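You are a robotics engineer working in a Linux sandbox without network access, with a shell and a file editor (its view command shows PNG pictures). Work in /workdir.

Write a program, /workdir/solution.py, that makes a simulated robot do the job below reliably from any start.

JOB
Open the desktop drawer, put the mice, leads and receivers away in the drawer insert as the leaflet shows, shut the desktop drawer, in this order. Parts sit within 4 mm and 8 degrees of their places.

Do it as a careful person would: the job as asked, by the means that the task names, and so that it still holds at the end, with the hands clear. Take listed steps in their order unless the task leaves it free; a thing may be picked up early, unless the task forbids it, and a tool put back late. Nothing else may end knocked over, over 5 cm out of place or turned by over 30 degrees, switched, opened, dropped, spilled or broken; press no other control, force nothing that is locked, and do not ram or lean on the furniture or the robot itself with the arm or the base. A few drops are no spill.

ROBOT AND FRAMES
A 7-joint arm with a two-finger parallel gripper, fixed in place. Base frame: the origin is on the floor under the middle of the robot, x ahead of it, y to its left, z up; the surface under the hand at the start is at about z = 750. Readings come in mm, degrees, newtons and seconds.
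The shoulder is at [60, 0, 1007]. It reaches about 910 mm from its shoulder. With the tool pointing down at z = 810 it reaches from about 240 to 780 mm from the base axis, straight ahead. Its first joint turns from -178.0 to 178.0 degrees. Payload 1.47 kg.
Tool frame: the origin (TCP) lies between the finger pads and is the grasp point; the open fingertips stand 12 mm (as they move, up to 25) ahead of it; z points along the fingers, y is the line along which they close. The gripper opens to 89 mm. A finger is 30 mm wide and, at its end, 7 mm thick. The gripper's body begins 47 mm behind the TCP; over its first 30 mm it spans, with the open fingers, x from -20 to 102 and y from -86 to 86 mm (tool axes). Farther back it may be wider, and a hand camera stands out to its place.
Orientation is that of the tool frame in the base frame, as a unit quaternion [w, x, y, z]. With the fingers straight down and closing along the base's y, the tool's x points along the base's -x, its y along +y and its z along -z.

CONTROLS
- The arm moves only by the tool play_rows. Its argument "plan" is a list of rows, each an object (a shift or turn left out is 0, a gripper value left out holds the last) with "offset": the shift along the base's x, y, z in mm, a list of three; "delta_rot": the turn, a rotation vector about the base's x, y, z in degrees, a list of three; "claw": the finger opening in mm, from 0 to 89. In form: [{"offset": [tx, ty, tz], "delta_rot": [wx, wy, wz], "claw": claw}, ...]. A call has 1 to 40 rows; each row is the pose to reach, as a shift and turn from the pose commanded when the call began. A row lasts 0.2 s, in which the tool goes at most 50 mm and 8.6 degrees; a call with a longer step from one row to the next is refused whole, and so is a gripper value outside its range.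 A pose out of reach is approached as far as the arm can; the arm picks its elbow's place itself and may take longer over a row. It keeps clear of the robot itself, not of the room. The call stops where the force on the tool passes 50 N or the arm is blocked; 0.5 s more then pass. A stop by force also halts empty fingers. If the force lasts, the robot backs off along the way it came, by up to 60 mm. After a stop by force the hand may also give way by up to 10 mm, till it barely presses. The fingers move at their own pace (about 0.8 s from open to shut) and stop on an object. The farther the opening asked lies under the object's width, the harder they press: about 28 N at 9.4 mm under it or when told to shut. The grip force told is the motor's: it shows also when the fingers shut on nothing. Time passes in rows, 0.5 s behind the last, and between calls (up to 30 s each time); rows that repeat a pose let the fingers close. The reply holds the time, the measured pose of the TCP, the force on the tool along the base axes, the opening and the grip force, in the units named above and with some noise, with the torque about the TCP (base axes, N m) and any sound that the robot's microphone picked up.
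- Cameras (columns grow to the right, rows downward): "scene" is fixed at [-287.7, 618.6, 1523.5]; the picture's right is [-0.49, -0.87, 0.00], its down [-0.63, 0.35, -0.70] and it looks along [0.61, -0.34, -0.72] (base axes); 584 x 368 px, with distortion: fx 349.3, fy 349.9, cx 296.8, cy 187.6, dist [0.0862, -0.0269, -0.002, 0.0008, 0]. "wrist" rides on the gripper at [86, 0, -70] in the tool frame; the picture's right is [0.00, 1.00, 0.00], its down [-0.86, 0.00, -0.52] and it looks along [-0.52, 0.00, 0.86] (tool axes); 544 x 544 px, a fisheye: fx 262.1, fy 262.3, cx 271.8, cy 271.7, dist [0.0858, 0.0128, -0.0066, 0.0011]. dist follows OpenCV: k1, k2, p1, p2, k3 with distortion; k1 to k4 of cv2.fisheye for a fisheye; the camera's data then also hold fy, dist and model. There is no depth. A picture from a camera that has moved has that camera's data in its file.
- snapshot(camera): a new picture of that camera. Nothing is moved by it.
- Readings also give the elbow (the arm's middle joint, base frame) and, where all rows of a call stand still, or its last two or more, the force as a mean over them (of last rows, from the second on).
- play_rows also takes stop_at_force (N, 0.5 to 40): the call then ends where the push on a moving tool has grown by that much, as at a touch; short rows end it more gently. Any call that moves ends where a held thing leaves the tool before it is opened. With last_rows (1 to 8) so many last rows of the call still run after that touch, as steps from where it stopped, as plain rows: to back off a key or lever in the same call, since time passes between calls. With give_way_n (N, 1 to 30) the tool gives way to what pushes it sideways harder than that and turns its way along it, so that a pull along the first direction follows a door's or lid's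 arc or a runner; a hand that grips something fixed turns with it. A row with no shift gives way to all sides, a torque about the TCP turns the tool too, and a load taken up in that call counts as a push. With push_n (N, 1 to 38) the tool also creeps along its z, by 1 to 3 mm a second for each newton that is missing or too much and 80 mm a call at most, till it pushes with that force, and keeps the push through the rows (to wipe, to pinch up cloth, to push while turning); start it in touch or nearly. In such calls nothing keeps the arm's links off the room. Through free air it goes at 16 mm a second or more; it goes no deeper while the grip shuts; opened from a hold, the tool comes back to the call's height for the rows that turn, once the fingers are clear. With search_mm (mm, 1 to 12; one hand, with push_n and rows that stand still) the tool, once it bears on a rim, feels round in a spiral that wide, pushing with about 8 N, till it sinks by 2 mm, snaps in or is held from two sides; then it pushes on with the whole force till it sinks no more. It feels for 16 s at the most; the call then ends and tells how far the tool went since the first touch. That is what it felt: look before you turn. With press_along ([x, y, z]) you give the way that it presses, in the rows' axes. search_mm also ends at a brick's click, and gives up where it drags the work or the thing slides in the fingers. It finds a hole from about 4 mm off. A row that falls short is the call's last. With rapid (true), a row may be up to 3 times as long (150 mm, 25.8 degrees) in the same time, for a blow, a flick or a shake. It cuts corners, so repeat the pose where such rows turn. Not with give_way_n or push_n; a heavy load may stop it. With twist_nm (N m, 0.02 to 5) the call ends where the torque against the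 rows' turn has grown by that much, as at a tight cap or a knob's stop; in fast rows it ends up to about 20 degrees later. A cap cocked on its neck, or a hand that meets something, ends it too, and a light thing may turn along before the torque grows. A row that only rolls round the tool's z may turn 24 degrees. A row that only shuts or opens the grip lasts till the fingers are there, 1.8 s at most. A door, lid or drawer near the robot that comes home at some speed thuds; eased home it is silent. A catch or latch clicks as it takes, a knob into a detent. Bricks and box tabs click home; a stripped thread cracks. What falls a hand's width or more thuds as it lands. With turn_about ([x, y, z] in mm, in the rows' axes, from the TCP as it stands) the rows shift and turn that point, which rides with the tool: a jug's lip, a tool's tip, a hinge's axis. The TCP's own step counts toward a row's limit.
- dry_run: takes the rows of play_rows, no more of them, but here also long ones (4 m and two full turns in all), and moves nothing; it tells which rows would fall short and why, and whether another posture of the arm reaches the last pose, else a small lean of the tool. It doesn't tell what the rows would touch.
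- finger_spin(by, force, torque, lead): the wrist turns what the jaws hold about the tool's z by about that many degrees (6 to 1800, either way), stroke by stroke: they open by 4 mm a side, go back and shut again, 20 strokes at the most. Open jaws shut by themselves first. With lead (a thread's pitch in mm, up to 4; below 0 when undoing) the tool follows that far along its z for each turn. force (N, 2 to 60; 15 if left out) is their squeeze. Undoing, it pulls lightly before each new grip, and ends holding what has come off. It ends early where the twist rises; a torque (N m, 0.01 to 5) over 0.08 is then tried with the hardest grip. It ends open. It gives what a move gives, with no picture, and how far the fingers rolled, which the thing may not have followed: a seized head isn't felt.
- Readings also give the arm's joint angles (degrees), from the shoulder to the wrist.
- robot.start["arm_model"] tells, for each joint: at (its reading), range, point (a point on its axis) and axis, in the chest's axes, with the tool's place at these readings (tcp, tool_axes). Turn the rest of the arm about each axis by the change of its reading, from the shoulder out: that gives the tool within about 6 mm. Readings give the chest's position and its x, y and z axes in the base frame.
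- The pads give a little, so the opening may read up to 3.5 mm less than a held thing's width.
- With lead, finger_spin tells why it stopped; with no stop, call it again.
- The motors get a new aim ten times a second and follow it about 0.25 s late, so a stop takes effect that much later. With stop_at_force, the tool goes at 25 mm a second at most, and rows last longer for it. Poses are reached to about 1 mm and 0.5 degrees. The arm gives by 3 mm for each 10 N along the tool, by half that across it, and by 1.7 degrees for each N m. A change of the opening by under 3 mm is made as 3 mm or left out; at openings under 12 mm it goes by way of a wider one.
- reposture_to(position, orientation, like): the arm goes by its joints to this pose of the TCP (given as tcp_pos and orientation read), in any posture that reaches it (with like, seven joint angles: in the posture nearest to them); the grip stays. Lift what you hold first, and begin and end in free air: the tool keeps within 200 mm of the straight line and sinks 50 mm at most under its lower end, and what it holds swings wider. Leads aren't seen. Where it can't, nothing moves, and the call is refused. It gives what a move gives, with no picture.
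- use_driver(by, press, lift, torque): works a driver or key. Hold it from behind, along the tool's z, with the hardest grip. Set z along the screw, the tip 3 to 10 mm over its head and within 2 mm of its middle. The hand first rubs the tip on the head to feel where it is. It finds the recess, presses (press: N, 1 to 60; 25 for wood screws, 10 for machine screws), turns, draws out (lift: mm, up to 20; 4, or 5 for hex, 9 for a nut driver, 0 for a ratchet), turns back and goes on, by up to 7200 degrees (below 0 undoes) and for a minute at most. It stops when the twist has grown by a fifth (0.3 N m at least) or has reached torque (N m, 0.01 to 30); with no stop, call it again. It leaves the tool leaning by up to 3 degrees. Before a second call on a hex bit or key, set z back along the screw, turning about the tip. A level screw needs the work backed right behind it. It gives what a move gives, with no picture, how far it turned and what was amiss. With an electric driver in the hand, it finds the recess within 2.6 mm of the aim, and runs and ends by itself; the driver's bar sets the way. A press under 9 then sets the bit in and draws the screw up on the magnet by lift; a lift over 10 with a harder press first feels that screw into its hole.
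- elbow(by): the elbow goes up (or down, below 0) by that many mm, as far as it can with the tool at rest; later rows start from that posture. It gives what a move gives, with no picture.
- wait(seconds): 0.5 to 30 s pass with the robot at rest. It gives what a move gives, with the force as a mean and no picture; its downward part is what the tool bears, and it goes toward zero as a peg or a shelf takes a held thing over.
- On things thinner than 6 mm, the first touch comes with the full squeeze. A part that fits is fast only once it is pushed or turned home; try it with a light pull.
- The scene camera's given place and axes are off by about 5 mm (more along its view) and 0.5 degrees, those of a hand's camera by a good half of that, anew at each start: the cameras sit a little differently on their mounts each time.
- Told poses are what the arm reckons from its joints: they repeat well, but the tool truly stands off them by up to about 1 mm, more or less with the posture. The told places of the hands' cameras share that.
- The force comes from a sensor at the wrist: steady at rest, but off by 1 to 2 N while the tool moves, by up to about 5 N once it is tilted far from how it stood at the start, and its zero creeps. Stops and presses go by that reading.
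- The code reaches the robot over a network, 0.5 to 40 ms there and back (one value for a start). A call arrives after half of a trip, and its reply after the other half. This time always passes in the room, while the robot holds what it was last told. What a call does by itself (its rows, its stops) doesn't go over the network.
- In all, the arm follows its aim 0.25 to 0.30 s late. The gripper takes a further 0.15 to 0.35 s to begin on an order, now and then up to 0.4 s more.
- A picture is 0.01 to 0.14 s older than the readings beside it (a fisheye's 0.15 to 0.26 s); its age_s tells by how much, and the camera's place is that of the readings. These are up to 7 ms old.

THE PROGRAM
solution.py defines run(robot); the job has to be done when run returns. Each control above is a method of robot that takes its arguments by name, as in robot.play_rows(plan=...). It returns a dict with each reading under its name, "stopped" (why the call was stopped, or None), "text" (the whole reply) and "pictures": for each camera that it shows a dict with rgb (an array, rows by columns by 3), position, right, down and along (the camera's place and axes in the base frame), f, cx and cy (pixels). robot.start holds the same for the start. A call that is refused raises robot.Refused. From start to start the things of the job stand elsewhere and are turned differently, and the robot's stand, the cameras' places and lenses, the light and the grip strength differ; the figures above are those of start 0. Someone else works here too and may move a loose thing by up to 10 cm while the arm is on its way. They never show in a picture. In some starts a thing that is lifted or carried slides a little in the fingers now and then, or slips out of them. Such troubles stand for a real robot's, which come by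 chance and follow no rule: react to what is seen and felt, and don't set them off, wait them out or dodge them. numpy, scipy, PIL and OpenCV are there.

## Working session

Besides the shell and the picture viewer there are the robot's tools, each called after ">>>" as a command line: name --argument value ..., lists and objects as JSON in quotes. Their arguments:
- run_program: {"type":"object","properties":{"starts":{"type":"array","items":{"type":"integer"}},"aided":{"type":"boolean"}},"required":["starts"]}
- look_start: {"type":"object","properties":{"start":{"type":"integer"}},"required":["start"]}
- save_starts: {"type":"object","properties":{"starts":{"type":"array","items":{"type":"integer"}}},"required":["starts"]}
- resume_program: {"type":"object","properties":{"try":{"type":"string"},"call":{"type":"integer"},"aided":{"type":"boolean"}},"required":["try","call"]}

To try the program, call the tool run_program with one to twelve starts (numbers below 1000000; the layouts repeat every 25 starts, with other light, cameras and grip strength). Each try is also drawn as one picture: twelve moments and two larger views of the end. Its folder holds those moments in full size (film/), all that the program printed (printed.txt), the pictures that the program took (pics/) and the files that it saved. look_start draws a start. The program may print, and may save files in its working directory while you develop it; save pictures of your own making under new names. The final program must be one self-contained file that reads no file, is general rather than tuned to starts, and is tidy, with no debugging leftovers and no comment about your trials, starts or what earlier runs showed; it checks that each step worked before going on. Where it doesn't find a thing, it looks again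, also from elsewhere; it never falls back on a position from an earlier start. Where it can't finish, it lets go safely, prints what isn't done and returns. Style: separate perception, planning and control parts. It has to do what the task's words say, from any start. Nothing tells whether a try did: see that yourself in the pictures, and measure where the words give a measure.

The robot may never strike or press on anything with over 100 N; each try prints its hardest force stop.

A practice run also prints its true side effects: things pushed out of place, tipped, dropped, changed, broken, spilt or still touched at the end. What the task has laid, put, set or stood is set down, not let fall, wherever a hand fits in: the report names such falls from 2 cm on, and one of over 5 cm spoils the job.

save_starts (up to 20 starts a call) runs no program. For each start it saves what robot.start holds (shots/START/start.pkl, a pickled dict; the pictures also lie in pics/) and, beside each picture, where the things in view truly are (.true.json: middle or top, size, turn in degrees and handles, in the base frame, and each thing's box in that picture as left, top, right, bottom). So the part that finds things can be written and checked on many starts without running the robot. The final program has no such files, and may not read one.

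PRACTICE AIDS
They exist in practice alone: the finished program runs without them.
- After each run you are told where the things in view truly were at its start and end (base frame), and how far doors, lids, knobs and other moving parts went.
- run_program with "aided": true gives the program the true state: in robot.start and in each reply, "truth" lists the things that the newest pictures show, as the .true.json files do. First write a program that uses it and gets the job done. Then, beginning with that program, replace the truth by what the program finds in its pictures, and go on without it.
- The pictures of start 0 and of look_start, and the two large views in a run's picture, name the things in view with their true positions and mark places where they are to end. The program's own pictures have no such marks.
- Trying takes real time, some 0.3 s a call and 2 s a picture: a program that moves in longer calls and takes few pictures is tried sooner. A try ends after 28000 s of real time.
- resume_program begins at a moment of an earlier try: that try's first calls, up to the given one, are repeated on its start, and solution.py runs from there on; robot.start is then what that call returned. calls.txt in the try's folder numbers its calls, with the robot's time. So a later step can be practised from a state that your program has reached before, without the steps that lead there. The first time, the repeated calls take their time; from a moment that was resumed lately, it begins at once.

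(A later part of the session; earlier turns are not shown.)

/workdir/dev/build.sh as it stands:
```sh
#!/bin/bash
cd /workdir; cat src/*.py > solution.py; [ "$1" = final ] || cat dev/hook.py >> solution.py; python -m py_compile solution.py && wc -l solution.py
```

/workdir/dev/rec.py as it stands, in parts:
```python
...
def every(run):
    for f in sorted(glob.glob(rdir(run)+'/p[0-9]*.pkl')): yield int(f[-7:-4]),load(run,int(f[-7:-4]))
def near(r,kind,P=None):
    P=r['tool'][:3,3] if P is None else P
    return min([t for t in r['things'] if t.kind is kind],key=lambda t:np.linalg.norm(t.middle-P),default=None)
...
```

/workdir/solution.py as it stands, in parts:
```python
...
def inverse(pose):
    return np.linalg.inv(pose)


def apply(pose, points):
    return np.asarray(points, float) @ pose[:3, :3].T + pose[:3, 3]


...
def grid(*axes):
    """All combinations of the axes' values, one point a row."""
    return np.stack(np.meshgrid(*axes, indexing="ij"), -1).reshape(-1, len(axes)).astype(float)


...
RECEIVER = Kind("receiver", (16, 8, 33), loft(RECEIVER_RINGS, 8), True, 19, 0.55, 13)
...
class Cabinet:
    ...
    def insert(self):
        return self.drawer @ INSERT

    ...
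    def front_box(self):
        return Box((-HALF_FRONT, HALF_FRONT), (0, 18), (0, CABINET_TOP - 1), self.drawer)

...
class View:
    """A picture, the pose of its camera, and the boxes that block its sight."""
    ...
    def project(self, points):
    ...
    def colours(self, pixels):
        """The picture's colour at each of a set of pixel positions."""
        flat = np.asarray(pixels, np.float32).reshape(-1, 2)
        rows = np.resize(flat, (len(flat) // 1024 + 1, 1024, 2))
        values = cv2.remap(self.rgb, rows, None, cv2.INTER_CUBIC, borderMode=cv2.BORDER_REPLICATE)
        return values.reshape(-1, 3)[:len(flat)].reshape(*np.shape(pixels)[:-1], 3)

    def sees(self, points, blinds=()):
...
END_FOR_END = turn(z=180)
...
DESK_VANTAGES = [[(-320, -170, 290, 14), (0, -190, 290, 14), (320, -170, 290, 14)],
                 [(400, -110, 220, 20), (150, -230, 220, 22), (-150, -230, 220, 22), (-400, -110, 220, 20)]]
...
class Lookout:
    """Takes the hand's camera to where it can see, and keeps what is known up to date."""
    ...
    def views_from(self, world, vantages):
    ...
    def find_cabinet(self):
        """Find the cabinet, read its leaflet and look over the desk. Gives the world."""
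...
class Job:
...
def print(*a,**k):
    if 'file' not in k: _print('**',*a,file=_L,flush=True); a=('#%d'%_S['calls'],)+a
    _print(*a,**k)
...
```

View /workdir/v/a.png

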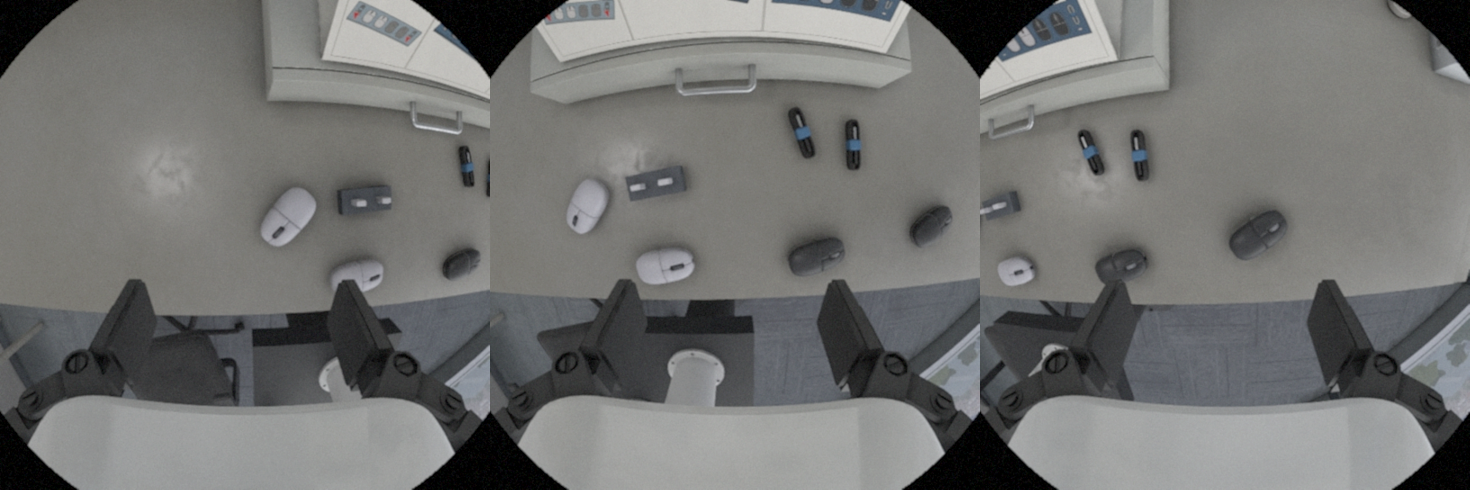

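```bash
cd /workdir; dev/build.sh; cat >> solution.py <<'EOF'

def run(robot):
    job=Job(robot)
    def survey(self,world,views=()):
        job.world=world
        self.views_from(world,DESK_VANTAGES[1])
    Lookout.survey=survey
    job.lookout.find_cabinet()
EOF
cp solution.py dev/collect_survey.py; python - <<'EOF'
import sys; sys.path.insert(0,'dev')
from rec import *
import close
V=[]
for run in '012_start0 014_start16 014_start17 014_start19'.split():
  seen=set()
  for n,r in every(run):
    if not r['extra'] or r['extra']['kind']!='receiver' or 'views_from' in r['who']: continue
    w=r['who'].split('<')[1];key=(w,r['extra']['place'])
    if key in seen or w=='put_into': continue
    seen.add(key);v=r['view'];t=near(r,RECEIVER);P=t.pose.copy();P[2,3]=759 if P[2,3]<762 else 766
    if apply(inverse(P),v.eye)[1]<0: P=P@END_FOR_END
    if v.sees(P[None,:3,3],[r['world'].cabinet.front_box()])[0]: V.append((w,View(v.picture,inverse(P)@v.pose)))
ims=[]
for w0 in ('look_at','take','carry_out'):
    prof=[]
    for w,v in V:
        if w!=w0: continue
        y=np.arange(-14,34,.1)
        P=grid(y,np.arange(-4,4.1,1),[33])[:,[1,0,2]];g=v.colours(v.project(P)).mean(-1).reshape(len(y),-1).mean(1)
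        d=np.gradient(g)/(g+30)*100;pk=[(round(y[i],1),round(d[i],1)) for i in range(1,len(y)-1) if abs(d[i])>.45 and abs(d[i])>=max(abs(d[i-1]),abs(d[i+1]))]
        e=v.eye;f=lambda Y,Z:round(e[1]+(Y-e[1])*(e[2]-33)/(e[2]-Z),1)
        print(w,e.round(),'model',f(-3,33),f(-3.9,32),f(3.9,32),f(3.9,11),[(float(a),float(b)) for a,b in pk])
EOF
```

```text
1790 solution.py
look_at [  1.  86. 166.] model -3.0 -3.2 4.5 15.5 [(-5.0, -4.0), (-3.6, 6.900000095367432), (-2.3, -1.2999999523162842), (2.9, -0.8999999761581421), (3.7, -1.7999999523162842), (4.3, -2.0999999046325684), (5.0, -0.8999999761581421), (10.6, -0.5), (13.1, -0.5), (13.8, -0.699999988079071), (14.9, -3.9000000953674316), (15.6, 0.5), (16.3, 0.699999988079071), (17.8, 0.5), (18.4, 0.5), (27.9, 0.5), (29.0, -4.5), (29.3, -4.400000095367432), (30.4, 0.699999988079071), (33.7, -0.699999988079071)]
look_at [  1.  84. 166.] model -3.0 -3.2 4.5 15.3 [(-5.7, -4.199999809265137), (-4.3, 7.300000190734863), (-3.1, -1.600000023841858), (2.2, -0.800000011920929), (2.9, -1.399999976158142), (3.6, -1.600000023841858), (4.2, -1.2000000476837158), (9.0, -0.6000000238418579), (9.7, -0.699999988079071), (12.9, -0.5), (14.2, -3.0999999046325684), (14.9, -0.699999988079071), (15.4, 0.5), (16.2, 0.6000000238418579), (16.8, 0.6000000238418579), (17.5, 0.5), (28.0, -3.5999999046325684), (28.5, -3.9000000953674316), (29.1, -1.0), (29.5, 0.5), (32.8, -0.6000000238418579), (33.4, -0.8999999761581421)]
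look_at [  0.  85. 172.] model -3.0 -3.3 4.5 15.0 [(-7.6, 0.699999988079071), (-6.1, -3.5999999046325684), (-4.7, 5.699999809265137), (-3.3, 1.100000023841858), (1.9, -0.5), (2.6, -1.7999999523162842), (3.4, -3.799999952316284), (4.0, -3.700000047683716), (4.7, -0.800000011920929), (8.3, -0.6000000238418579), (8.9, -0.699999988079071), (9.7, -0.699999988079071), (10.3, -0.800000011920929), (11.0, -0.5), (11.7, -0.6000000238418579), (12.4, -0.8999999761581421), (14.3, 0.699999988079071), (15.0, 0.699999988079071), (17.0, 0.6000000238418579), (26.8, 0.5), (28.4, -7.699999809265137), (29.1, -2.700000047683716), (29.5, 0.8999999761581421), (32.8, -0.8999999761581421), (33.0, -0.8999999761581421), (33.5, -1.899999976158142)]
look_at [ -1.  84. 172.] model -3.0 -3.3 4.5 14.8 [(-6.8, -1.2000000476837158), (-6.0, -3.200000047683716), (-5.7, -3.0999999046325684), (-4.2, 5.300000190734863), (-2.6, -0.6000000238418579), (2.7, -1.2000000476837158), (3.5, -3.299999952316284), (4.0, -3.700000047683716), (4.8, -1.100000023841858), (7.5, -0.8999999761581421), (8.3, -0.5), (9.0, -0.6000000238418579), (9.6, -0.5), (10.4, -0.5), (13.0, -0.800000011920929), (13.7, -0.5), (17.0, 0.699999988079071), (17.6, 0.699999988079071), (19.0, 0.5), (19.6, 0.5), (21.6, 0.5), (26.8, 0.5), (27.3, 0.5), (28.3, -8.399999618530273), (28.9, -2.5999999046325684), (29.4, 1.399999976158142), (31.1, -0.5), (32.8, -1.2000000476837158), (33.8, 5.900000095367432)]
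look_at [  3.  87. 172.] model -3.0 -3.3 4.5 15.2 [(-6.6, -0.6000000238418579), (-5.0, -7.199999809265137), (-4.2, 14.600000381469727), (-2.8, 0.8999999761581421), (-2.3, -0.699999988079071), (2.4, -0.8999999761581421), (3.1, -1.899999976158142), (3.9, -2.799999952316284), (5.0, 0.6000000238418579), (8.7, -0.5), (9.5, -0.6000000238418579), (10.2, -0.699999988079071), (10.8, -0.5), (12.5, -0.5), (13.2, 1.100000023841858), (14.3, -3.5), (14.9, -2.9000000953674316), (16.1, 1.100000023841858), (16.9, 0.6000000238418579), (17.6, 0.6000000238418579), (18.3, 0.6000000238418579), (18.9, 0.6000000238418579), (20.3, 0.5), (28.0, 0.6000000238418579), (28.9, -7.400000095367432), (29.5, 1.7000000476837158), (31.5, -0.5), (33.6, -0.699999988079071)]
look_at [  2.  87. 173.] model -3.0 -3.3 4.5 15.2 [(-6.2, -1.100000023841858), (-4.5, -7.300000190734863), (-3.8, 16.299999237060547), (-1.9, -1.0), (2.8, -1.0), (3.5, -1.7000000476837158), (4.3, -2.700000047683716), (5.4, 0.6000000238418579), (8.6, -0.5), (9.2, -0.699999988079071), (9.9, -0.699999988079071), (10.6, -0.5), (13.6, 0.8999999761581421), (14.7, -4.300000190734863), (15.8, 1.399999976158142), (16.7, 0.5), (17.4, 0.6000000238418579), (18.0, 0.699999988079071), (18.7, 0.6000000238418579), (19.4, 0.5), (20.0, 0.5), (28.9, -4.300000190734863), (29.5, -1.600000023841858), (30.0, 0.6000000238418579), (31.7, -0.5), (32.3, 0.5), (33.0, -0.6000000238418579)]
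look_at [  3.  86. 170.] model -3.0 -3.2 4.5 15.3 [(-5.5, -1.7000000476837158), (-4.6, -3.5), (-3.4, 6.400000095367432), (3.3, -0.8999999761581421), (4.0, -2.200000047683716), (4.6, -2.5999999046325684), (5.3, -1.100000023841858), (8.9, -0.5), (9.5, -0.6000000238418579), (10.2, -0.699999988079071), (10.9, -0.8999999761581421), (11.6, -0.6000000238418579), (13.2, -0.6000000238418579), (13.9, 0.8999999761581421), (14.9, -3.700000047683716), (15.5, -2.200000047683716), (16.1, 0.6000000238418579), (17.6, 0.5), (18.2, 0.699999988079071), (18.8, 0.6000000238418579), (19.5, 0.5), (28.3, -0.5), (29.4, -6.300000190734863), (30.2, -0.5), (33.2, -0.5)]
look_at [  0.  88. 171.] model -3.0 -3.2 4.5 15.5 [(-4.7, -2.299999952316284), (-3.4, 6.0), (-2.1, -0.699999988079071), (4.0, -4.099999904632568), (4.7, -3.299999952316284), (5.4, -1.100000023841858), (9.7, -0.6000000238418579), (10.4, -0.699999988079071), (11.1, -1.0), (13.8, -0.800000011920929), (14.5, -1.0), (15.2, -1.399999976158142), (17.8, 0.5), (18.5, 0.6000000238418579), (19.1, 0.5), (25.5, 2.299999952316284), (26.1, 2.9000000953674316), (26.8, 2.5999999046325684), (27.4, 2.5), (28.0, 2.5), (28.6, 1.600000023841858), (29.3, 0.5)]
take [  0.  84. 118.] model -3.0 -2.9 4.8 20.5 [(-3.4, -4.599999904632568), (-2.3, 1.2000000476837158), (3.2, -1.600000023841858), (3.8, 0.8999999761581421), (4.7, -1.2999999523162842), (8.9, -0.5), (9.4, -0.6000000238418579), (10.0, -0.5), (11.2, -0.5), (11.6, -0.5), (14.9, -0.5), (16.0, -0.5), (16.6, -0.699999988079071), (17.0, -0.699999988079071), (17.6, -0.6000000238418579), (18.2, -0.699999988079071), (18.6, -0.800000011920929), (19.6, -3.700000047683716), (20.5, 0.800000011920929), (21.7, 0.800000011920929), (22.2, 1.100000023841858), (22.7, 0.8999999761581421), (24.0, 0.8999999761581421), (24.7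, 1.0), (25.1, 1.0), (26.2, 0.6000000238418579), (27.7, 0.699999988079071), (29.3, 0.5), (31.8, 0.699999988079071), (32.7, -4.300000190734863)]
take [  2.  84. 117.] model -3.0 -2.9 4.8 20.5 [(-4.1, -2.0999999046325684), (-3.5, -4.400000095367432), (-2.4, 1.100000023841858), (2.3, -0.6000000238418579), (2.9, -1.399999976158142), (3.4, -1.399999976158142), (4.1, -1.0), (4.7, -1.100000023841858), (8.1, -0.5), (8.9, -0.5), (12.4, -0.699999988079071), (13.5, -0.5), (15.0, -1.100000023841858), (16.5, -0.6000000238418579), (18.5, -1.0), (19.6, -4.300000190734863), (20.4, 1.399999976158142), (21.6, 0.6000000238418579), (22.9, 1.2999999523162842), (24.0, 0.6000000238418579), (24.6, 0.8999999761581421), (26.0, 0.6000000238418579), (27.0, 0.6000000238418579), (27.3, 0.6000000238418579), (28.1, -0.6000000238418579), (29.7, 0.699999988079071), (31.2, -0.8999999761581421), (32.0, 7.300000190734863), (32.3, 9.399999618530273), (32.8, 7.699999809265137), (33.2, 5.199999809265137), (33.6, 2.799999952316284)]
take [  2.  86. 118.] model -3.0 -2.8 4.9 20.9 [(-3.9, -0.5), (-3.0, -2.700000047683716), (2.1, -0.6000000238418579), (3.5, 1.2999999523162842), (4.5, -0.8999999761581421), (5.0, -1.100000023841858), (17.1, -0.699999988079071), (17.6, -0.800000011920929), (18.2, -0.699999988079071), (18.6, -0.5), (19.2, -0.6000000238418579), (20.2, -5.400000095367432), (21.1, 1.899999976158142), (21.8, 0.5), (22.4, 0.699999988079071), (22.7, 0.800000011920929), (23.4, 0.800000011920929), (23.7, 0.800000011920929), (24.3, 0.5), (24.8, 0.6000000238418579), (25.2, 0.6000000238418579), (33.5, -4.699999809265137)]
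take [  3.  87. 118.] model -3.0 -2.8 4.9 21.0 [(-3.1, -1.600000023841858), (-2.5, -1.7000000476837158), (-1.9, -0.699999988079071), (2.9, -1.100000023841858), (4.2, 0.800000011920929), (5.1, -1.7000000476837158), (16.8, -0.5), (19.1, -0.6000000238418579), (19.7, 1.5), (20.5, -6.699999809265137), (21.1, -3.299999952316284), (22.0, 1.0), (22.7, 1.0), (23.1, 1.0), (23.7, 0.800000011920929), (24.2, 0.8999999761581421), (24.6, 0.800000011920929), (25.2, 0.5), (25.7, 0.5), (26.1, 0.5), (26.7, 0.5)]
take [  1.  88. 116.] model -3.0 -2.8 4.9 21.5 [(-2.8, -3.0999999046325684), (-2.6, -3.200000047683716), (-1.8, -0.6000000238418579), (5.2, -0.6000000238418579), (6.8, -0.6000000238418579), (15.9, -0.5), (16.3, -0.6000000238418579), (18.0, -0.800000011920929), (21.1, -5.900000095367432), (22.0, 1.2000000476837158), (22.6, 0.800000011920929), (23.2, 0.6000000238418579), (23.7, 0.800000011920929), (24.1, 0.699999988079071), (25.7, 0.6000000238418579), (26.1, 0.6000000238418579), (27.2, 0.5), (33.6, 0.5)]
carry_out [  4.  81. 170.] model -3.0 -3.3 4.5 14.5 [(-12.9, 3.0), (-8.9, 0.5), (-5.1, -0.800000011920929), (-4.5, 2.799999952316284), (-3.9, 4.400000095367432), (-3.2, 2.9000000953674316), (-2.5, 0.8999999761581421), (1.9, 0.5), (3.3, -1.5), (3.9, -3.200000047683716), (4.6, -3.5), (5.2, -1.5), (7.3, -0.6000000238418579), (9.4, -0.6000000238418579), (10.0, -0.8999999761581421), (10.6, -0.6000000238418579), (19.0, 0.5), (25.1, -0.6000000238418579), (26.1, -4.5), (26.8, 1.5), (27.1, 1.100000023841858), (28.2, -3.0999999046325684), (28.7, -2.9000000953674316), (29.4, -1.7000000476837158), (30.0, -1.7999999523162842), (32.4, -0.699999988079071), (32.8, -0.699999988079071)]
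carry_out [  1.  85. 166.] model -3.0 -3.2 4.5 15.4 [(-12.9, 1.399999976158142), (-12.2, 2.0999999046325684), (-5.2, -1.2000000476837158), (-4.5, 4.300000190734863), (-4.0, 6.699999809265137), (-2.7, -0.5), (2.5, -0.699999988079071), (3.2, -2.200000047683716), (3.9, -3.700000047683716), (4.5, -3.200000047683716), (5.3, -1.0), (9.3, -0.699999988079071), (10.0, -0.699999988079071), (10.7, -0.6000000238418579), (12.7, -0.6000000238418579), (13.3, -0.699999988079071), (14.0, -0.6000000238418579), (16.6, 0.800000011920929), (17.1, 0.8999999761581421), (17.8, 0.699999988079071), (18.4, 0.6000000238418579), (28.2, -0.699999988079071), (29.4, -7.800000190734863), (30.4, 5.400000095367432), (31.8, -1.2999999523162842), (32.3, -2.4000000953674316), (32.8, -1.7999999523162842), (33.5, -0.8999999761581421)]
carry_out [  1.  84. 174.] model -3.0 -3.3 4.5 14.8 [(-12.6, 2.5999999046325684), (-4.6, -1.7000000476837158), (-3.9, 6.400000095367432), (-3.4, 6.5), (-2.7, 2.0999999046325684), (-2.1, -0.5), (3.3, -2.299999952316284), (4.0, -4.199999809265137), (4.6, -3.4000000953674316), (5.4, -0.699999988079071), (8.9, -0.5), (9.5, -0.6000000238418579), (14.3, 0.699999988079071), (27.2, -1.5), (27.9, -3.700000047683716), (28.3, -3.200000047683716), (28.8, 0.5), (29.1, -0.8999999761581421), (29.7, -2.0999999046325684), (30.3, -2.799999952316284), (30.9, -2.5999999046325684), (31.8, 0.8999999761581421), (32.5, -1.7999999523162842)]
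carry_out [  1.  85. 173.] model -3.0 -3.3 4.5 14.9 [(-13.6, -1.100000023841858), (-12.5, 3.0999999046325684), (-11.5, 1.100000023841858), (-4.3, -0.800000011920929), (-3.1, 4.199999809265137), (-2.4, 2.299999952316284), (-1.6, 0.5), (4.8, -4.199999809265137), (5.6, -1.7000000476837158), (9.8, -0.5), (10.0, -0.5), (10.4, -0.6000000238418579), (11.2, -0.6000000238418579), (12.1, 0.5), (12.8, -0.6000000238418579), (16.5, 0.6000000238418579), (17.1, 0.699999988079071), (17.8, 0.6000000238418579), (18.4, 0.6000000238418579), (25.5, -0.5), (28.7, 1.2999999523162842), (29.6, -8.899999618530273), (30.7, 3.9000000953674316), (32.2, -2.5), (32.9, -2.9000000953674316)]
carry_out [  2.  84. 174.] model -3.0 -3.3 4.5 14.8 [(-12.5, 1.5), (-11.7, 0.699999988079071), (-9.6, 0.5), (-5.2, -2.799999952316284), (-4.4, 7.099999904632568), (-4.2, 7.0), (-3.3, 2.299999952316284), (-2.1, -0.5), (3.9, -3.700000047683716), (4.8, -0.8999999761581421), (6.9, -0.5), (7.5, -0.5), (8.4, -0.5), (9.0, -0.699999988079071), (9.7, -0.699999988079071), (12.0, -0.8999999761581421), (12.7, 0.5), (13.6, -1.100000023841858), (15.8, 0.6000000238418579), (16.4, 0.699999988079071), (17.0, 0.6000000238418579), (17.7, 0.5), (27.9, -2.700000047683716), (28.8, 1.0), (29.8, -2.5999999046325684), (30.4, -2.0999999046325684), (31.1, -3.200000047683716), (32.1, 0.6000000238418579), (32.6, 0.8999999761581421), (33.3, -0.699999988079071)]
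carry_out [  3.  84. 175.] model -3.0 -3.3 4.5 14.7 [(-13.3, 1.2000000476837158), (-5.8, -0.6000000238418579), (-5.0, -3.200000047683716), (-4.4, 12.0), (-3.0, 0.5), (1.0, 0.6000000238418579), (2.2, -1.2000000476837158), (2.9, -2.5), (3.6, -3.5999999046325684), (4.8, 0.699999988079071), (7.9, -0.699999988079071), (8.5, -0.800000011920929), (9.3, -0.699999988079071), (9.8, -0.5), (12.7, -0.699999988079071), (13.4, -1.399999976158142), (15.2, 0.699999988079071), (16.8, 0.6000000238418579), (17.3, 0.699999988079071), (18.0, 0.6000000238418579), (18.6, 0.5), (27.6, -0.5), (28.6, -4.900000095367432), (29.3, 1.7999999523162842), (30.2, -1.600000023841858), (30.7, -2.4000000953674316), (31.3, -2.0999999046325684), (32.0, -1.2999999523162842), (32.5, -0.6000000238418579), (33.6, -1.399999976158142)]
carry_out [  1.  87. 171.] model -3.0 -3.2 4.5 15.3 [(-13.5, -0.6000000238418579), (-12.6, -0.5), (-11.6, 2.4000000953674316), (-4.8, -1.100000023841858), (-4.2, 1.2000000476837158), (-3.5, 5.900000095367432), (-2.8, 5.5), (3.1, -0.699999988079071), (3.9, -2.200000047683716), (4.5, -3.4000000953674316), (5.2, -2.700000047683716), (9.4, -0.699999988079071), (10.1, -0.800000011920929), (10.8, -0.8999999761581421), (11.4, -0.6000000238418579), (12.9, -0.5), (13.5, -0.699999988079071), (14.2, -0.699999988079071), (16.2, 0.5), (16.8, 0.5), (18.9, 0.6000000238418579), (28.4, -2.200000047683716), (28.9, -2.4000000953674316), (29.8, 0.5), (30.6, -2.5999999046325684), (31.5, -1.7999999523162842), (32.0, -1.7999999523162842), (32.5, -0.8999999761581421)]
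```

>>> run_program --starts '[1,3,4,5,6,8,9,10,11,12,14,15]' --aided true

```text
start 1: the program ran to its end; ended at 33 s after 20 calls; force stops 0; side effects: none; picture: runs/015_start1/film.png
truly, at the start (base frame, mm): desktop drawer middle [603.0, 490.0, 780.0], slid to 0.0 (shut 0.0, open 165.0); white travel mouse middle [328.0, 538.0, 766.0], turned -1.0 degrees; white travel mouse middle [458.0, 441.0, 766.0], turned 6.0 degrees; black travel mouse middle [730.0, 123.0, 766.0], turned -175.0 degrees; black travel mouse middle [614.0, 285.0, 766.0], turned -89.0 degrees; tied lead middle [523.0, 368.0, 758.0], turned -46.0 degrees; white receiver middle [176.0, 385.0, 775.0], turned -42.0 degrees; tied lead middle [572.0, 18.0, 758.0], turned 132.0 degrees; white receiver middle [209.0, 356.0, 775.0], turned -42.0 degrees; leaflet middle [646.0, 533.0, 971.0], turned -45.0 degrees; receiver stand middle [193.0, 371.0, 760.0], turned -42.0 degrees
truly, at the end (base frame, mm): desktop drawer middle [603.0, 490.0, 780.0], slid to 0.0 (shut 0.0, open 165.0); white travel mouse middle [328.0, 538.0, 766.0], turned -1.0 degrees; white travel mouse middle [458.0, 441.0, 766.0], turned 6.0 degrees; black travel mouse middle [730.0, 123.0, 766.0], turned -175.0 degrees; black travel mouse middle [614.0, 285.0, 766.0], turned -89.0 degrees; tied lead middle [523.0, 368.0, 758.0], turned -46.0 degrees; white receiver middle [176.0, 385.0, 775.0], turned -42.0 degrees; tied lead middle [572.0, 18.0, 758.0], turned 132.0 degrees; white receiver middle [209.0, 356.0, 775.0], turned -42.0 degrees; mint tin lid middle [1169.0, 111.0, 762.0], turned 165.0 degrees
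truly, parts that move: desktop drawer slides from 0 (shut) to 165 (open) mm: 0 at the start, 0 to 0 on the way, 0 at the end

start 3: the program ran to its end; ended at 34 s after 22 calls; force stops 0; side effects: none; picture: runs/015_start3/film.png
truly, at the start (base frame, mm): desktop drawer middle [673.0, -30.0, 780.0], slid to 0.0 (shut 0.0, open 165.0); white travel mouse middle [533.0, 383.0, 766.0], turned -89.0 degrees; white travel mouse middle [424.0, -41.0, 766.0], turned -24.0 degrees; black travel mouse middle [580.0, -458.0, 766.0], turned -8.0 degrees; black travel mouse middle [424.0, -444.0, 766.0], turned 154.0 degrees; tied lead middle [489.0, -195.0, 758.0], turned -146.0 degrees; white receiver middle [348.0, 211.0, 775.0], turned -97.0 degrees; tied lead middle [531.0, 15.0, 758.0], turned 179.0 degrees; white receiver middle [343.0, 168.0, 775.0], turned -97.0 degrees; leaflet middle [734.0, -30.0, 971.0], turned -90.0 degrees
truly, at the end (base frame, mm): desktop drawer middle [673.0, -30.0, 780.0], slid to 0.0 (shut 0.0, open 165.0); white travel mouse middle [533.0, 383.0, 766.0], turned -89.0 degrees; white travel mouse middle [424.0, -41.0, 766.0], turned -24.0 degrees; black travel mouse middle [580.0, -458.0, 766.0], turned -8.0 degrees; black travel mouse middle [424.0, -444.0, 766.0], turned 154.0 degrees; tied lead middle [489.0, -195.0, 758.0], turned -146.0 degrees; white receiver middle [348.0, 211.0, 775.0], turned -97.0 degrees; tied lead middle [531.0, 15.0, 758.0], turned 179.0 degrees; white receiver middle [343.0, 168.0, 775.0], turned -97.0 degrees
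truly, parts that move: desktop drawer slides from 0 (shut) to 165 (open) mm: 0 at the start, 0 to 0 on the way, 0 at the end

start 4: the program ran to its end; ended at 32 s after 20 calls; force stops 0; side effects: none; picture: runs/015_start4/film.png
truly, at the start (base frame, mm): desktop drawer middle [638.0, 454.0, 780.0], slid to 0.0 (shut 0.0, open 165.0); white travel mouse middle [434.0, 354.0, 766.0], turned -32.0 degrees; white travel mouse middle [298.0, 521.0, 766.0], turned -161.0 degrees; black travel mouse middle [668.0, 228.0, 766.0], turned 6.0 degrees; black travel mouse middle [615.0, 84.0, 766.0], turned 65.0 degrees; tied lead middle [484.0, 240.0, 758.0], turned -80.0 degrees; white receiver middle [225.0, 418.0, 775.0], turned -57.0 degrees; tied lead middle [417.0, 146.0, 758.0], turned 63.0 degrees; white receiver middle [249.0, 381.0, 775.0], turned -57.0 degrees; leaflet middle [684.0, 500.0, 971.0], turned -45.0 degrees; receiver stand middle [237.0, 399.0, 760.0], turned -57.0 degrees
truly, at the end (base frame, mm): desktop drawer middle [638.0, 454.0, 780.0], slid to 0.0 (shut 0.0, open 165.0); white travel mouse middle [434.0, 354.0, 766.0], turned -32.0 degrees; white travel mouse middle [298.0, 521.0, 766.0], turned -161.0 degrees; black travel mouse middle [668.0, 228.0, 766.0], turned 6.0 degrees; black travel mouse middle [615.0, 84.0, 766.0], turned 65.0 degrees; tied lead middle [484.0, 240.0, 758.0], turned -80.0 degrees; white receiver middle [225.0, 418.0, 775.0], turned -57.0 degrees; tied lead middle [417.0, 146.0, 758.0], turned 63.0 degrees; white receiver middle [249.0, 381.0, 775.0], turned -57.0 degrees
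truly, parts that move: desktop drawer slides from 0 (shut) to 165 (open) mm: 0 at the start, 0 to 0 on the way, 0 at the end

start 5: the program ran to its end; ended at 37 s after 22 calls; force stops 0; side effects: none; picture: runs/015_start5/film.png
truly, at the start (base frame, mm): desktop drawer middle [673.0, -30.0, 780.0], slid to 0.0 (shut 0.0, open 165.0); white travel mouse middle [489.0, 123.0, 766.0], turned 10.0 degrees; white travel mouse middle [589.0, 426.0, 766.0], turned 124.0 degrees; black travel mouse middle [471.0, -337.0, 766.0], turned 34.0 degrees; black travel mouse middle [471.0, -171.0, 766.0], turned -70.0 degrees; tied lead middle [336.0, -19.0, 758.0], turned 159.0 degrees; white receiver middle [302.0, 195.0, 775.0], turned -96.0 degrees; tied lead middle [347.0, -439.0, 758.0], turned 164.0 degrees; white receiver middle [297.0, 151.0, 775.0], turned -96.0 degrees; leaflet middle [734.0, -30.0, 971.0], turned -90.0 degrees; receiver stand middle [300.0, 173.0, 760.0], turned -96.0 degrees
truly, at the end (base frame, mm): desktop drawer middle [673.0, -30.0, 780.0], slid to 0.0 (shut 0.0, open 165.0); white travel mouse middle [489.0, 123.0, 766.0], turned 10.0 degrees; white travel mouse middle [589.0, 426.0, 766.0], turned 124.0 degrees; black travel mouse middle [471.0, -337.0, 766.0], turned 34.0 degrees; black travel mouse middle [471.0, -171.0, 766.0], turned -70.0 degrees; tied lead middle [336.0, -19.0, 758.0], turned 159.0 degrees; white receiver middle [302.0, 195.0, 775.0], turned -96.0 degrees; tied lead middle [347.0, -439.0, 758.0], turned 164.0 degrees; white receiver middle [297.0, 151.0, 775.0], turned -96.0 degrees; receiver stand middle [300.0, 173.0, 760.0], turned -96.0 degrees
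truly, parts that move: desktop drawer slides from 0 (shut) to 165 (open) mm: 0 at the start, 0 to 0 on the way, 0 at the end

start 6: the program ran to its end; ended at 35 s after 22 calls; force stops 0; side effects: none; picture: runs/015_start6/film.png
truly, at the start (base frame, mm): desktop drawer middle [673.0, -80.0, 780.0], slid to 0.0 (shut 0.0, open 165.0); white travel mouse middle [358.0, 392.0, 766.0], turned -37.0 degrees; white travel mouse middle [369.0, 77.0, 766.0], turned 176.0 degrees; black travel mouse middle [329.0, -320.0, 766.0], turned -144.0 degrees; black travel mouse middle [474.0, -182.0, 766.0], turned 8.0 degrees; tied lead middle [558.0, 18.0, 758.0], turned -164.0 degrees; white receiver middle [355.0, 245.0, 775.0], turned -79.0 degrees; tied lead middle [389.0, -132.0, 758.0], turned 29.0 degrees; white receiver middle [364.0, 202.0, 775.0], turned -79.0 degrees; receiver stand middle [359.0, 223.0, 760.0], turned -79.0 degrees; leaflet middle [734.0, -69.0, 971.0], turned -89.0 degrees
truly, at the end (base frame, mm): desktop drawer middle [673.0, -80.0, 780.0], slid to 0.0 (shut 0.0, open 165.0); white travel mouse middle [358.0, 392.0, 766.0], turned -37.0 degrees; white travel mouse middle [369.0, 77.0, 766.0], turned 176.0 degrees; black travel mouse middle [329.0, -320.0, 766.0], turned -144.0 degrees; black travel mouse middle [474.0, -182.0, 766.0], turned 8.0 degrees; tied lead middle [558.0, 18.0, 758.0], turned -164.0 degrees; white receiver middle [355.0, 245.0, 775.0], turned -79.0 degrees; tied lead middle [389.0, -132.0, 758.0], turned 29.0 degrees; white receiver middle [364.0, 202.0, 775.0], turned -79.0 degrees; receiver stand middle [359.0, 223.0, 760.0], turned -79.0 degrees
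truly, parts that move: desktop drawer slides from 0 (shut) to 165 (open) mm: 0 at the start, 0 to 0 on the way, 0 at the end

start 8: the program ran to its end; ended at 36 s after 21 calls; force stops 0; side effects: none; picture: runs/015_start8/film.png
truly, at the start (base frame, mm): desktop drawer middle [673.0, -130.0, 780.0], slid to 0.0 (shut 0.0, open 165.0); white travel mouse middle [530.0, -33.0, 766.0], turned 143.0 degrees; white travel mouse middle [403.0, 217.0, 766.0], turned -114.0 degrees; black travel mouse middle [376.0, -217.0, 766.0], turned -53.0 degrees; black travel mouse middle [606.0, -497.0, 766.0], turned 91.0 degrees; tied lead middle [400.0, -77.0, 758.0], turned -87.0 degrees; white receiver middle [381.0, 96.0, 775.0], turned -108.0 degrees; tied lead middle [415.0, -490.0, 758.0], turned -3.0 degrees; white receiver middle [368.0, 54.0, 775.0], turned -108.0 degrees; receiver stand middle [374.0, 75.0, 760.0], turned -108.0 degrees; leaflet middle [737.0, -100.0, 971.0], turned -89.0 degrees
truly, at the end (base frame, mm): desktop drawer middle [673.0, -130.0, 780.0], slid to 0.0 (shut 0.0, open 165.0); white travel mouse middle [530.0, -33.0, 766.0], turned 143.0 degrees; white travel mouse middle [403.0, 217.0, 766.0], turned -114.0 degrees; black travel mouse middle [376.0, -217.0, 766.0], turned -53.0 degrees; black travel mouse middle [606.0, -497.0, 766.0], turned 91.0 degrees; tied lead middle [400.0, -77.0, 758.0], turned -87.0 degrees; white receiver middle [381.0, 96.0, 775.0], turned -108.0 degrees; tied lead middle [415.0, -490.0, 758.0], turned -3.0 degrees; white receiver middle [368.0, 54.0, 775.0], turned -108.0 degrees; receiver stand middle [374.0, 75.0, 760.0], turned -108.0 degrees; leaflet middle [737.0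, -100.0, 971.0], turned -89.0 degrees
truly, parts that move: desktop drawer slides from 0 (shut) to 165 (open) mm: 0 at the start, 0 to 0 on the way, 0 at the end

start 9: the program crashed; ended at 11 s after 5 calls; force stops 0; side effects: none; picture: runs/015_start9/film.png
truly, at the start (base frame, mm): desktop drawer middle [80.0, 672.0, 780.0], slid to 0.0 (shut 0.0, open 165.0); white travel mouse middle [5.0, 453.0, 766.0], turned -175.0 degrees; white travel mouse middle [-267.0, 490.0, 766.0], turned 117.0 degrees; black travel mouse middle [268.0, 379.0, 766.0], turned -135.0 degrees; black travel mouse middle [462.0, 535.0, 766.0], turned 157.0 degrees; tied lead middle [170.0, 536.0, 758.0], turned -25.0 degrees; white receiver middle [-148.0, 327.0, 775.0], turned 17.0 degrees; tied lead middle [160.0, 384.0, 758.0], turned 34.0 degrees; white receiver middle [-106.0, 340.0, 775.0], turned 17.0 degrees
truly, at the end (base frame, mm): desktop drawer middle [80.0, 672.0, 780.0], slid to 0.0 (shut 0.0, open 165.0); white travel mouse middle [5.0, 453.0, 766.0], turned -175.0 degrees; white travel mouse middle [-267.0, 490.0, 766.0], turned 117.0 degrees; black travel mouse middle [268.0, 379.0, 766.0], turned -135.0 degrees; black travel mouse middle [462.0, 535.0, 766.0], turned 157.0 degrees; tied lead middle [170.0, 536.0, 758.0], turned -25.0 degrees; white receiver middle [-148.0, 327.0, 775.0], turned 17.0 degrees; tied lead middle [160.0, 384.0, 758.0], turned 34.0 degrees; white receiver middle [-106.0, 340.0, 775.0], turned 17.0 degrees; receiver stand middle [-127.0, 334.0, 760.0], turned 17.0 degrees; leaflet middle [80.0, 734.0, 971.0], turned 0.0 degrees
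truly, parts that move: desktop drawer slides from 0 (shut) to 165 (open) mm: 0 at the start, 0 to 0 on the way, 0 at the end
Traceback (most recent call last):
  File "solution.py", line 1798, in run
    job.lookout.find_cabinet()
    ~~~~~~~~~~~~~~~~~~~~~~~~^^
  File "solution.py", line 1389, in find_cabinet
    views = self.views_from(world, [FRONT_VANTAGE]) + self.views_from(world, DESK_VANTAGES[0])
                                                      ~~~~~~~~~~~~~~~^^^^^^^^^^^^^^^^^^^^^^^^^
  File "solution.py", line 1368, in views_from
    self.driver.go(world, pose)
    ~~~~~~~~~~~~~~^^^^^^^^^^^^^
  File "solution.py", line 1350, in go
    arm.travel(legs)
    ~~~~~~~~~~^^^^^^
  File "solution.py", line 1253, in travel
    raise Trouble("the arm fell short of where it should go")
<run_path>.Trouble: the arm fell short of where it should go

start 10: the program ran to its end; ended at 36 s after 21 calls; force stops 0; side effects: none; picture: runs/015_start10/film.png
truly, at the start (base frame, mm): desktop drawer middle [673.0, -130.0, 780.0], slid to 0.0 (shut 0.0, open 165.0); white travel mouse middle [430.0, -97.0, 766.0], turned -107.0 degrees; white travel mouse middle [433.0, 369.0, 766.0], turned 19.0 degrees; black travel mouse middle [448.0, -217.0, 766.0], turned -76.0 degrees; black travel mouse middle [337.0, -580.0, 766.0], turned -156.0 degrees; tied lead middle [356.0, -308.0, 758.0], turned -175.0 degrees; white receiver middle [444.0, 208.0, 775.0], turned -76.0 degrees; tied lead middle [434.0, -466.0, 758.0], turned 150.0 degrees; white receiver middle [455.0, 165.0, 775.0], turned -76.0 degrees; leaflet middle [734.0, -123.0, 971.0], turned -91.0 degrees; receiver stand middle [449.0, 187.0, 760.0], turned -76.0 degrees
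truly, at the end (base frame, mm): desktop drawer middle [673.0, -130.0, 780.0], slid to 0.0 (shut 0.0, open 165.0); white travel mouse middle [430.0, -97.0, 766.0], turned -107.0 degrees; white travel mouse middle [433.0, 369.0, 766.0], turned 19.0 degrees; black travel mouse middle [448.0, -217.0, 766.0], turned -76.0 degrees; black travel mouse middle [337.0, -580.0, 766.0], turned -156.0 degrees; tied lead middle [356.0, -308.0, 758.0], turned -175.0 degrees; white receiver middle [444.0, 208.0, 775.0], turned -76.0 degrees; tied lead middle [434.0, -466.0, 758.0], turned 150.0 degrees; white receiver middle [455.0, 165.0, 775.0], turned -76.0 degrees
truly, parts that move: desktop drawer slides from 0 (shut) to 165 (open) mm: 0 at the start, 0 to 0 on the way, 0 at the end

start 11: the program ran to its end; ended at 33 s after 20 calls; force stops 0; side effects: none; picture: runs/015_start11/film.png
truly, at the start (base frame, mm): desktop drawer middle [497.0, 525.0, 780.0], slid to 0.0 (shut 0.0, open 165.0); white travel mouse middle [241.0, 459.0, 766.0], turned 135.0 degrees; white travel mouse middle [62.0, 626.0, 766.0], turned 53.0 degrees; black travel mouse middle [531.0, 216.0, 766.0], turned 135.0 degrees; black travel mouse middle [521.0, 47.0, 766.0], turned -43.0 degrees; tied lead middle [657.0, 98.0, 758.0], turned 34.0 degrees; white receiver middle [70.0, 472.0, 775.0], turned -41.0 degrees; tied lead middle [429.0, 284.0, 758.0], turned -46.0 degrees; white receiver middle [103.0, 443.0, 775.0], turned -41.0 degrees; receiver stand middle [87.0, 457.0, 760.0], turned -41.0 degrees
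truly, at the end (base frame, mm): desktop drawer middle [497.0, 525.0, 780.0], slid to 0.0 (shut 0.0, open 165.0); white travel mouse middle [241.0, 459.0, 766.0], turned 135.0 degrees; white travel mouse middle [62.0, 626.0, 766.0], turned 53.0 degrees; black travel mouse middle [531.0, 216.0, 766.0], turned 135.0 degrees; black travel mouse middle [521.0, 47.0, 766.0], turned -43.0 degrees; tied lead middle [657.0, 98.0, 758.0], turned 34.0 degrees; white receiver middle [70.0, 472.0, 775.0], turned -41.0 degrees; tied lead middle [429.0, 284.0, 758.0], turned -46.0 degrees; white receiver middle [103.0, 443.0, 775.0], turned -41.0 degrees; receiver stand middle [87.0, 457.0, 760.0], turned -41.0 degrees
truly, parts that move: desktop drawer slides from 0 (shut) to 165 (open) mm: 0 at the start, 0 to 0 on the way, 0 at the end

start 12: the program ran to its end; ended at 33 s after 21 calls; force stops 0; side effects: none; picture: runs/015_start12/film.png
truly, at the start (base frame, mm): desktop drawer middle [603.0, 419.0, 780.0], slid to 0.0 (shut 0.0, open 165.0); white travel mouse middle [87.0, 565.0, 766.0], turned 157.0 degrees; white travel mouse middle [307.0, 326.0, 766.0], turned 96.0 degrees; black travel mouse middle [587.0, -27.0, 766.0], turned 110.0 degrees; black travel mouse middle [687.0, 86.0, 766.0], turned 56.0 degrees; tied lead middle [462.0, 232.0, 758.0], turned 46.0 degrees; white receiver middle [197.0, 417.0, 775.0], turned -28.0 degrees; tied lead middle [559.0, 237.0, 758.0], turned -14.0 degrees; white receiver middle [236.0, 397.0, 775.0], turned -28.0 degrees; leaflet middle [646.0, 462.0, 971.0], turned -45.0 degrees
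truly, at the end (base frame, mm): desktop drawer middle [603.0, 419.0, 780.0], slid to 0.0 (shut 0.0, open 165.0); white travel mouse middle [87.0, 565.0, 766.0], turned 157.0 degrees; white travel mouse middle [307.0, 326.0, 766.0], turned 96.0 degrees; black travel mouse middle [587.0, -27.0, 766.0], turned 110.0 degrees; black travel mouse middle [687.0, 86.0, 766.0], turned 56.0 degrees; tied lead middle [462.0, 232.0, 758.0], turned 46.0 degrees; white receiver middle [197.0, 417.0, 775.0], turned -28.0 degrees; tied lead middle [559.0, 237.0, 758.0], turned -14.0 degrees; white receiver middle [236.0, 397.0, 775.0], turned -28.0 degrees
truly, parts that move: desktop drawer slides from 0 (shut) to 165 (open) mm: 0 at the start, 0 to 0 on the way, 0 at the end

start 14: the program ran to its end; ended at 34 s after 22 calls; force stops 0; side effects: none; picture: runs/015_start14/film.png
truly, at the start (base frame, mm): desktop drawer middle [673.0, -80.0, 780.0], slid to 0.0 (shut 0.0, open 165.0); white travel mouse middle [513.0, 287.0, 766.0], turned 158.0 degrees; white travel mouse middle [436.0, 36.0, 766.0], turned 102.0 degrees; black travel mouse middle [515.0, -60.0, 766.0], turned 74.0 degrees; black travel mouse middle [573.0, -419.0, 766.0], turned 122.0 degrees; tied lead middle [360.0, -496.0, 758.0], turned 89.0 degrees; white receiver middle [310.0, 196.0, 775.0], turned -95.0 degrees; tied lead middle [539.0, -314.0, 758.0], turned 72.0 degrees; white receiver middle [307.0, 152.0, 775.0], turned -95.0 degrees; leaflet middle [734.0, -80.0, 971.0], turned -90.0 degrees; receiver stand middle [309.0, 174.0, 760.0], turned -95.0 degrees
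truly, at the end (base frame, mm): desktop drawer middle [673.0, -80.0, 780.0], slid to 0.0 (shut 0.0, open 165.0); white travel mouse middle [513.0, 287.0, 766.0], turned 158.0 degrees; white travel mouse middle [436.0, 36.0, 766.0], turned 102.0 degrees; black travel mouse middle [515.0, -60.0, 766.0], turned 74.0 degrees; black travel mouse middle [573.0, -419.0, 766.0], turned 122.0 degrees; tied lead middle [360.0, -496.0, 758.0], turned 89.0 degrees; white receiver middle [310.0, 196.0, 775.0], turned -95.0 degrees; tied lead middle [539.0, -314.0, 758.0], turned 72.0 degrees; white receiver middle [307.0, 152.0, 775.0], turned -95.0 degrees
truly, parts that move: desktop drawer slides from 0 (shut) to 165 (open) mm: 0 at the start, 0 to 0 on the way, 0 at the end

start 15: the program ran to its end; ended at 34 s after 20 calls; force stops 0; side effects: none; picture: runs/015_start15/film.png
truly, at the start (base frame, mm): desktop drawer middle [723.0, -130.0, 780.0], slid to 0.0 (shut 0.0, open 165.0); white travel mouse middle [586.0, 116.0, 766.0], turned 112.0 degrees; white travel mouse middle [545.0, 284.0, 766.0], turned -108.0 degrees; black travel mouse middle [575.0, -222.0, 766.0], turned 66.0 degrees; black travel mouse middle [415.0, -426.0, 766.0], turned 26.0 degrees; tied lead middle [568.0, -29.0, 758.0], turned 172.0 degrees; white receiver middle [389.0, 141.0, 775.0], turned -123.0 degrees; tied lead middle [406.0, -101.0, 758.0], turned 67.0 degrees; white receiver middle [365.0, 104.0, 775.0], turned -123.0 degrees
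truly, at the end (base frame, mm): desktop drawer middle [723.0, -130.0, 780.0], slid to 0.0 (shut 0.0, open 165.0); white travel mouse middle [586.0, 116.0, 766.0], turned 112.0 degrees; white travel mouse middle [545.0, 284.0, 766.0], turned -108.0 degrees; black travel mouse middle [575.0, -222.0, 766.0], turned 66.0 degrees; black travel mouse middle [415.0, -426.0, 766.0], turned 26.0 degrees; tied lead middle [568.0, -29.0, 758.0], turned 172.0 degrees; white receiver middle [389.0, 141.0, 775.0], turned -123.0 degrees; tied lead middle [406.0, -101.0, 758.0], turned 67.0 degrees; white receiver middle [365.0, 104.0, 775.0], turned -123.0 degrees
truly, parts that move: desktop drawer slides from 0 (shut) to 165 (open) mm: 0 at the start, 0 to 0 on the way, 0 at the end
```

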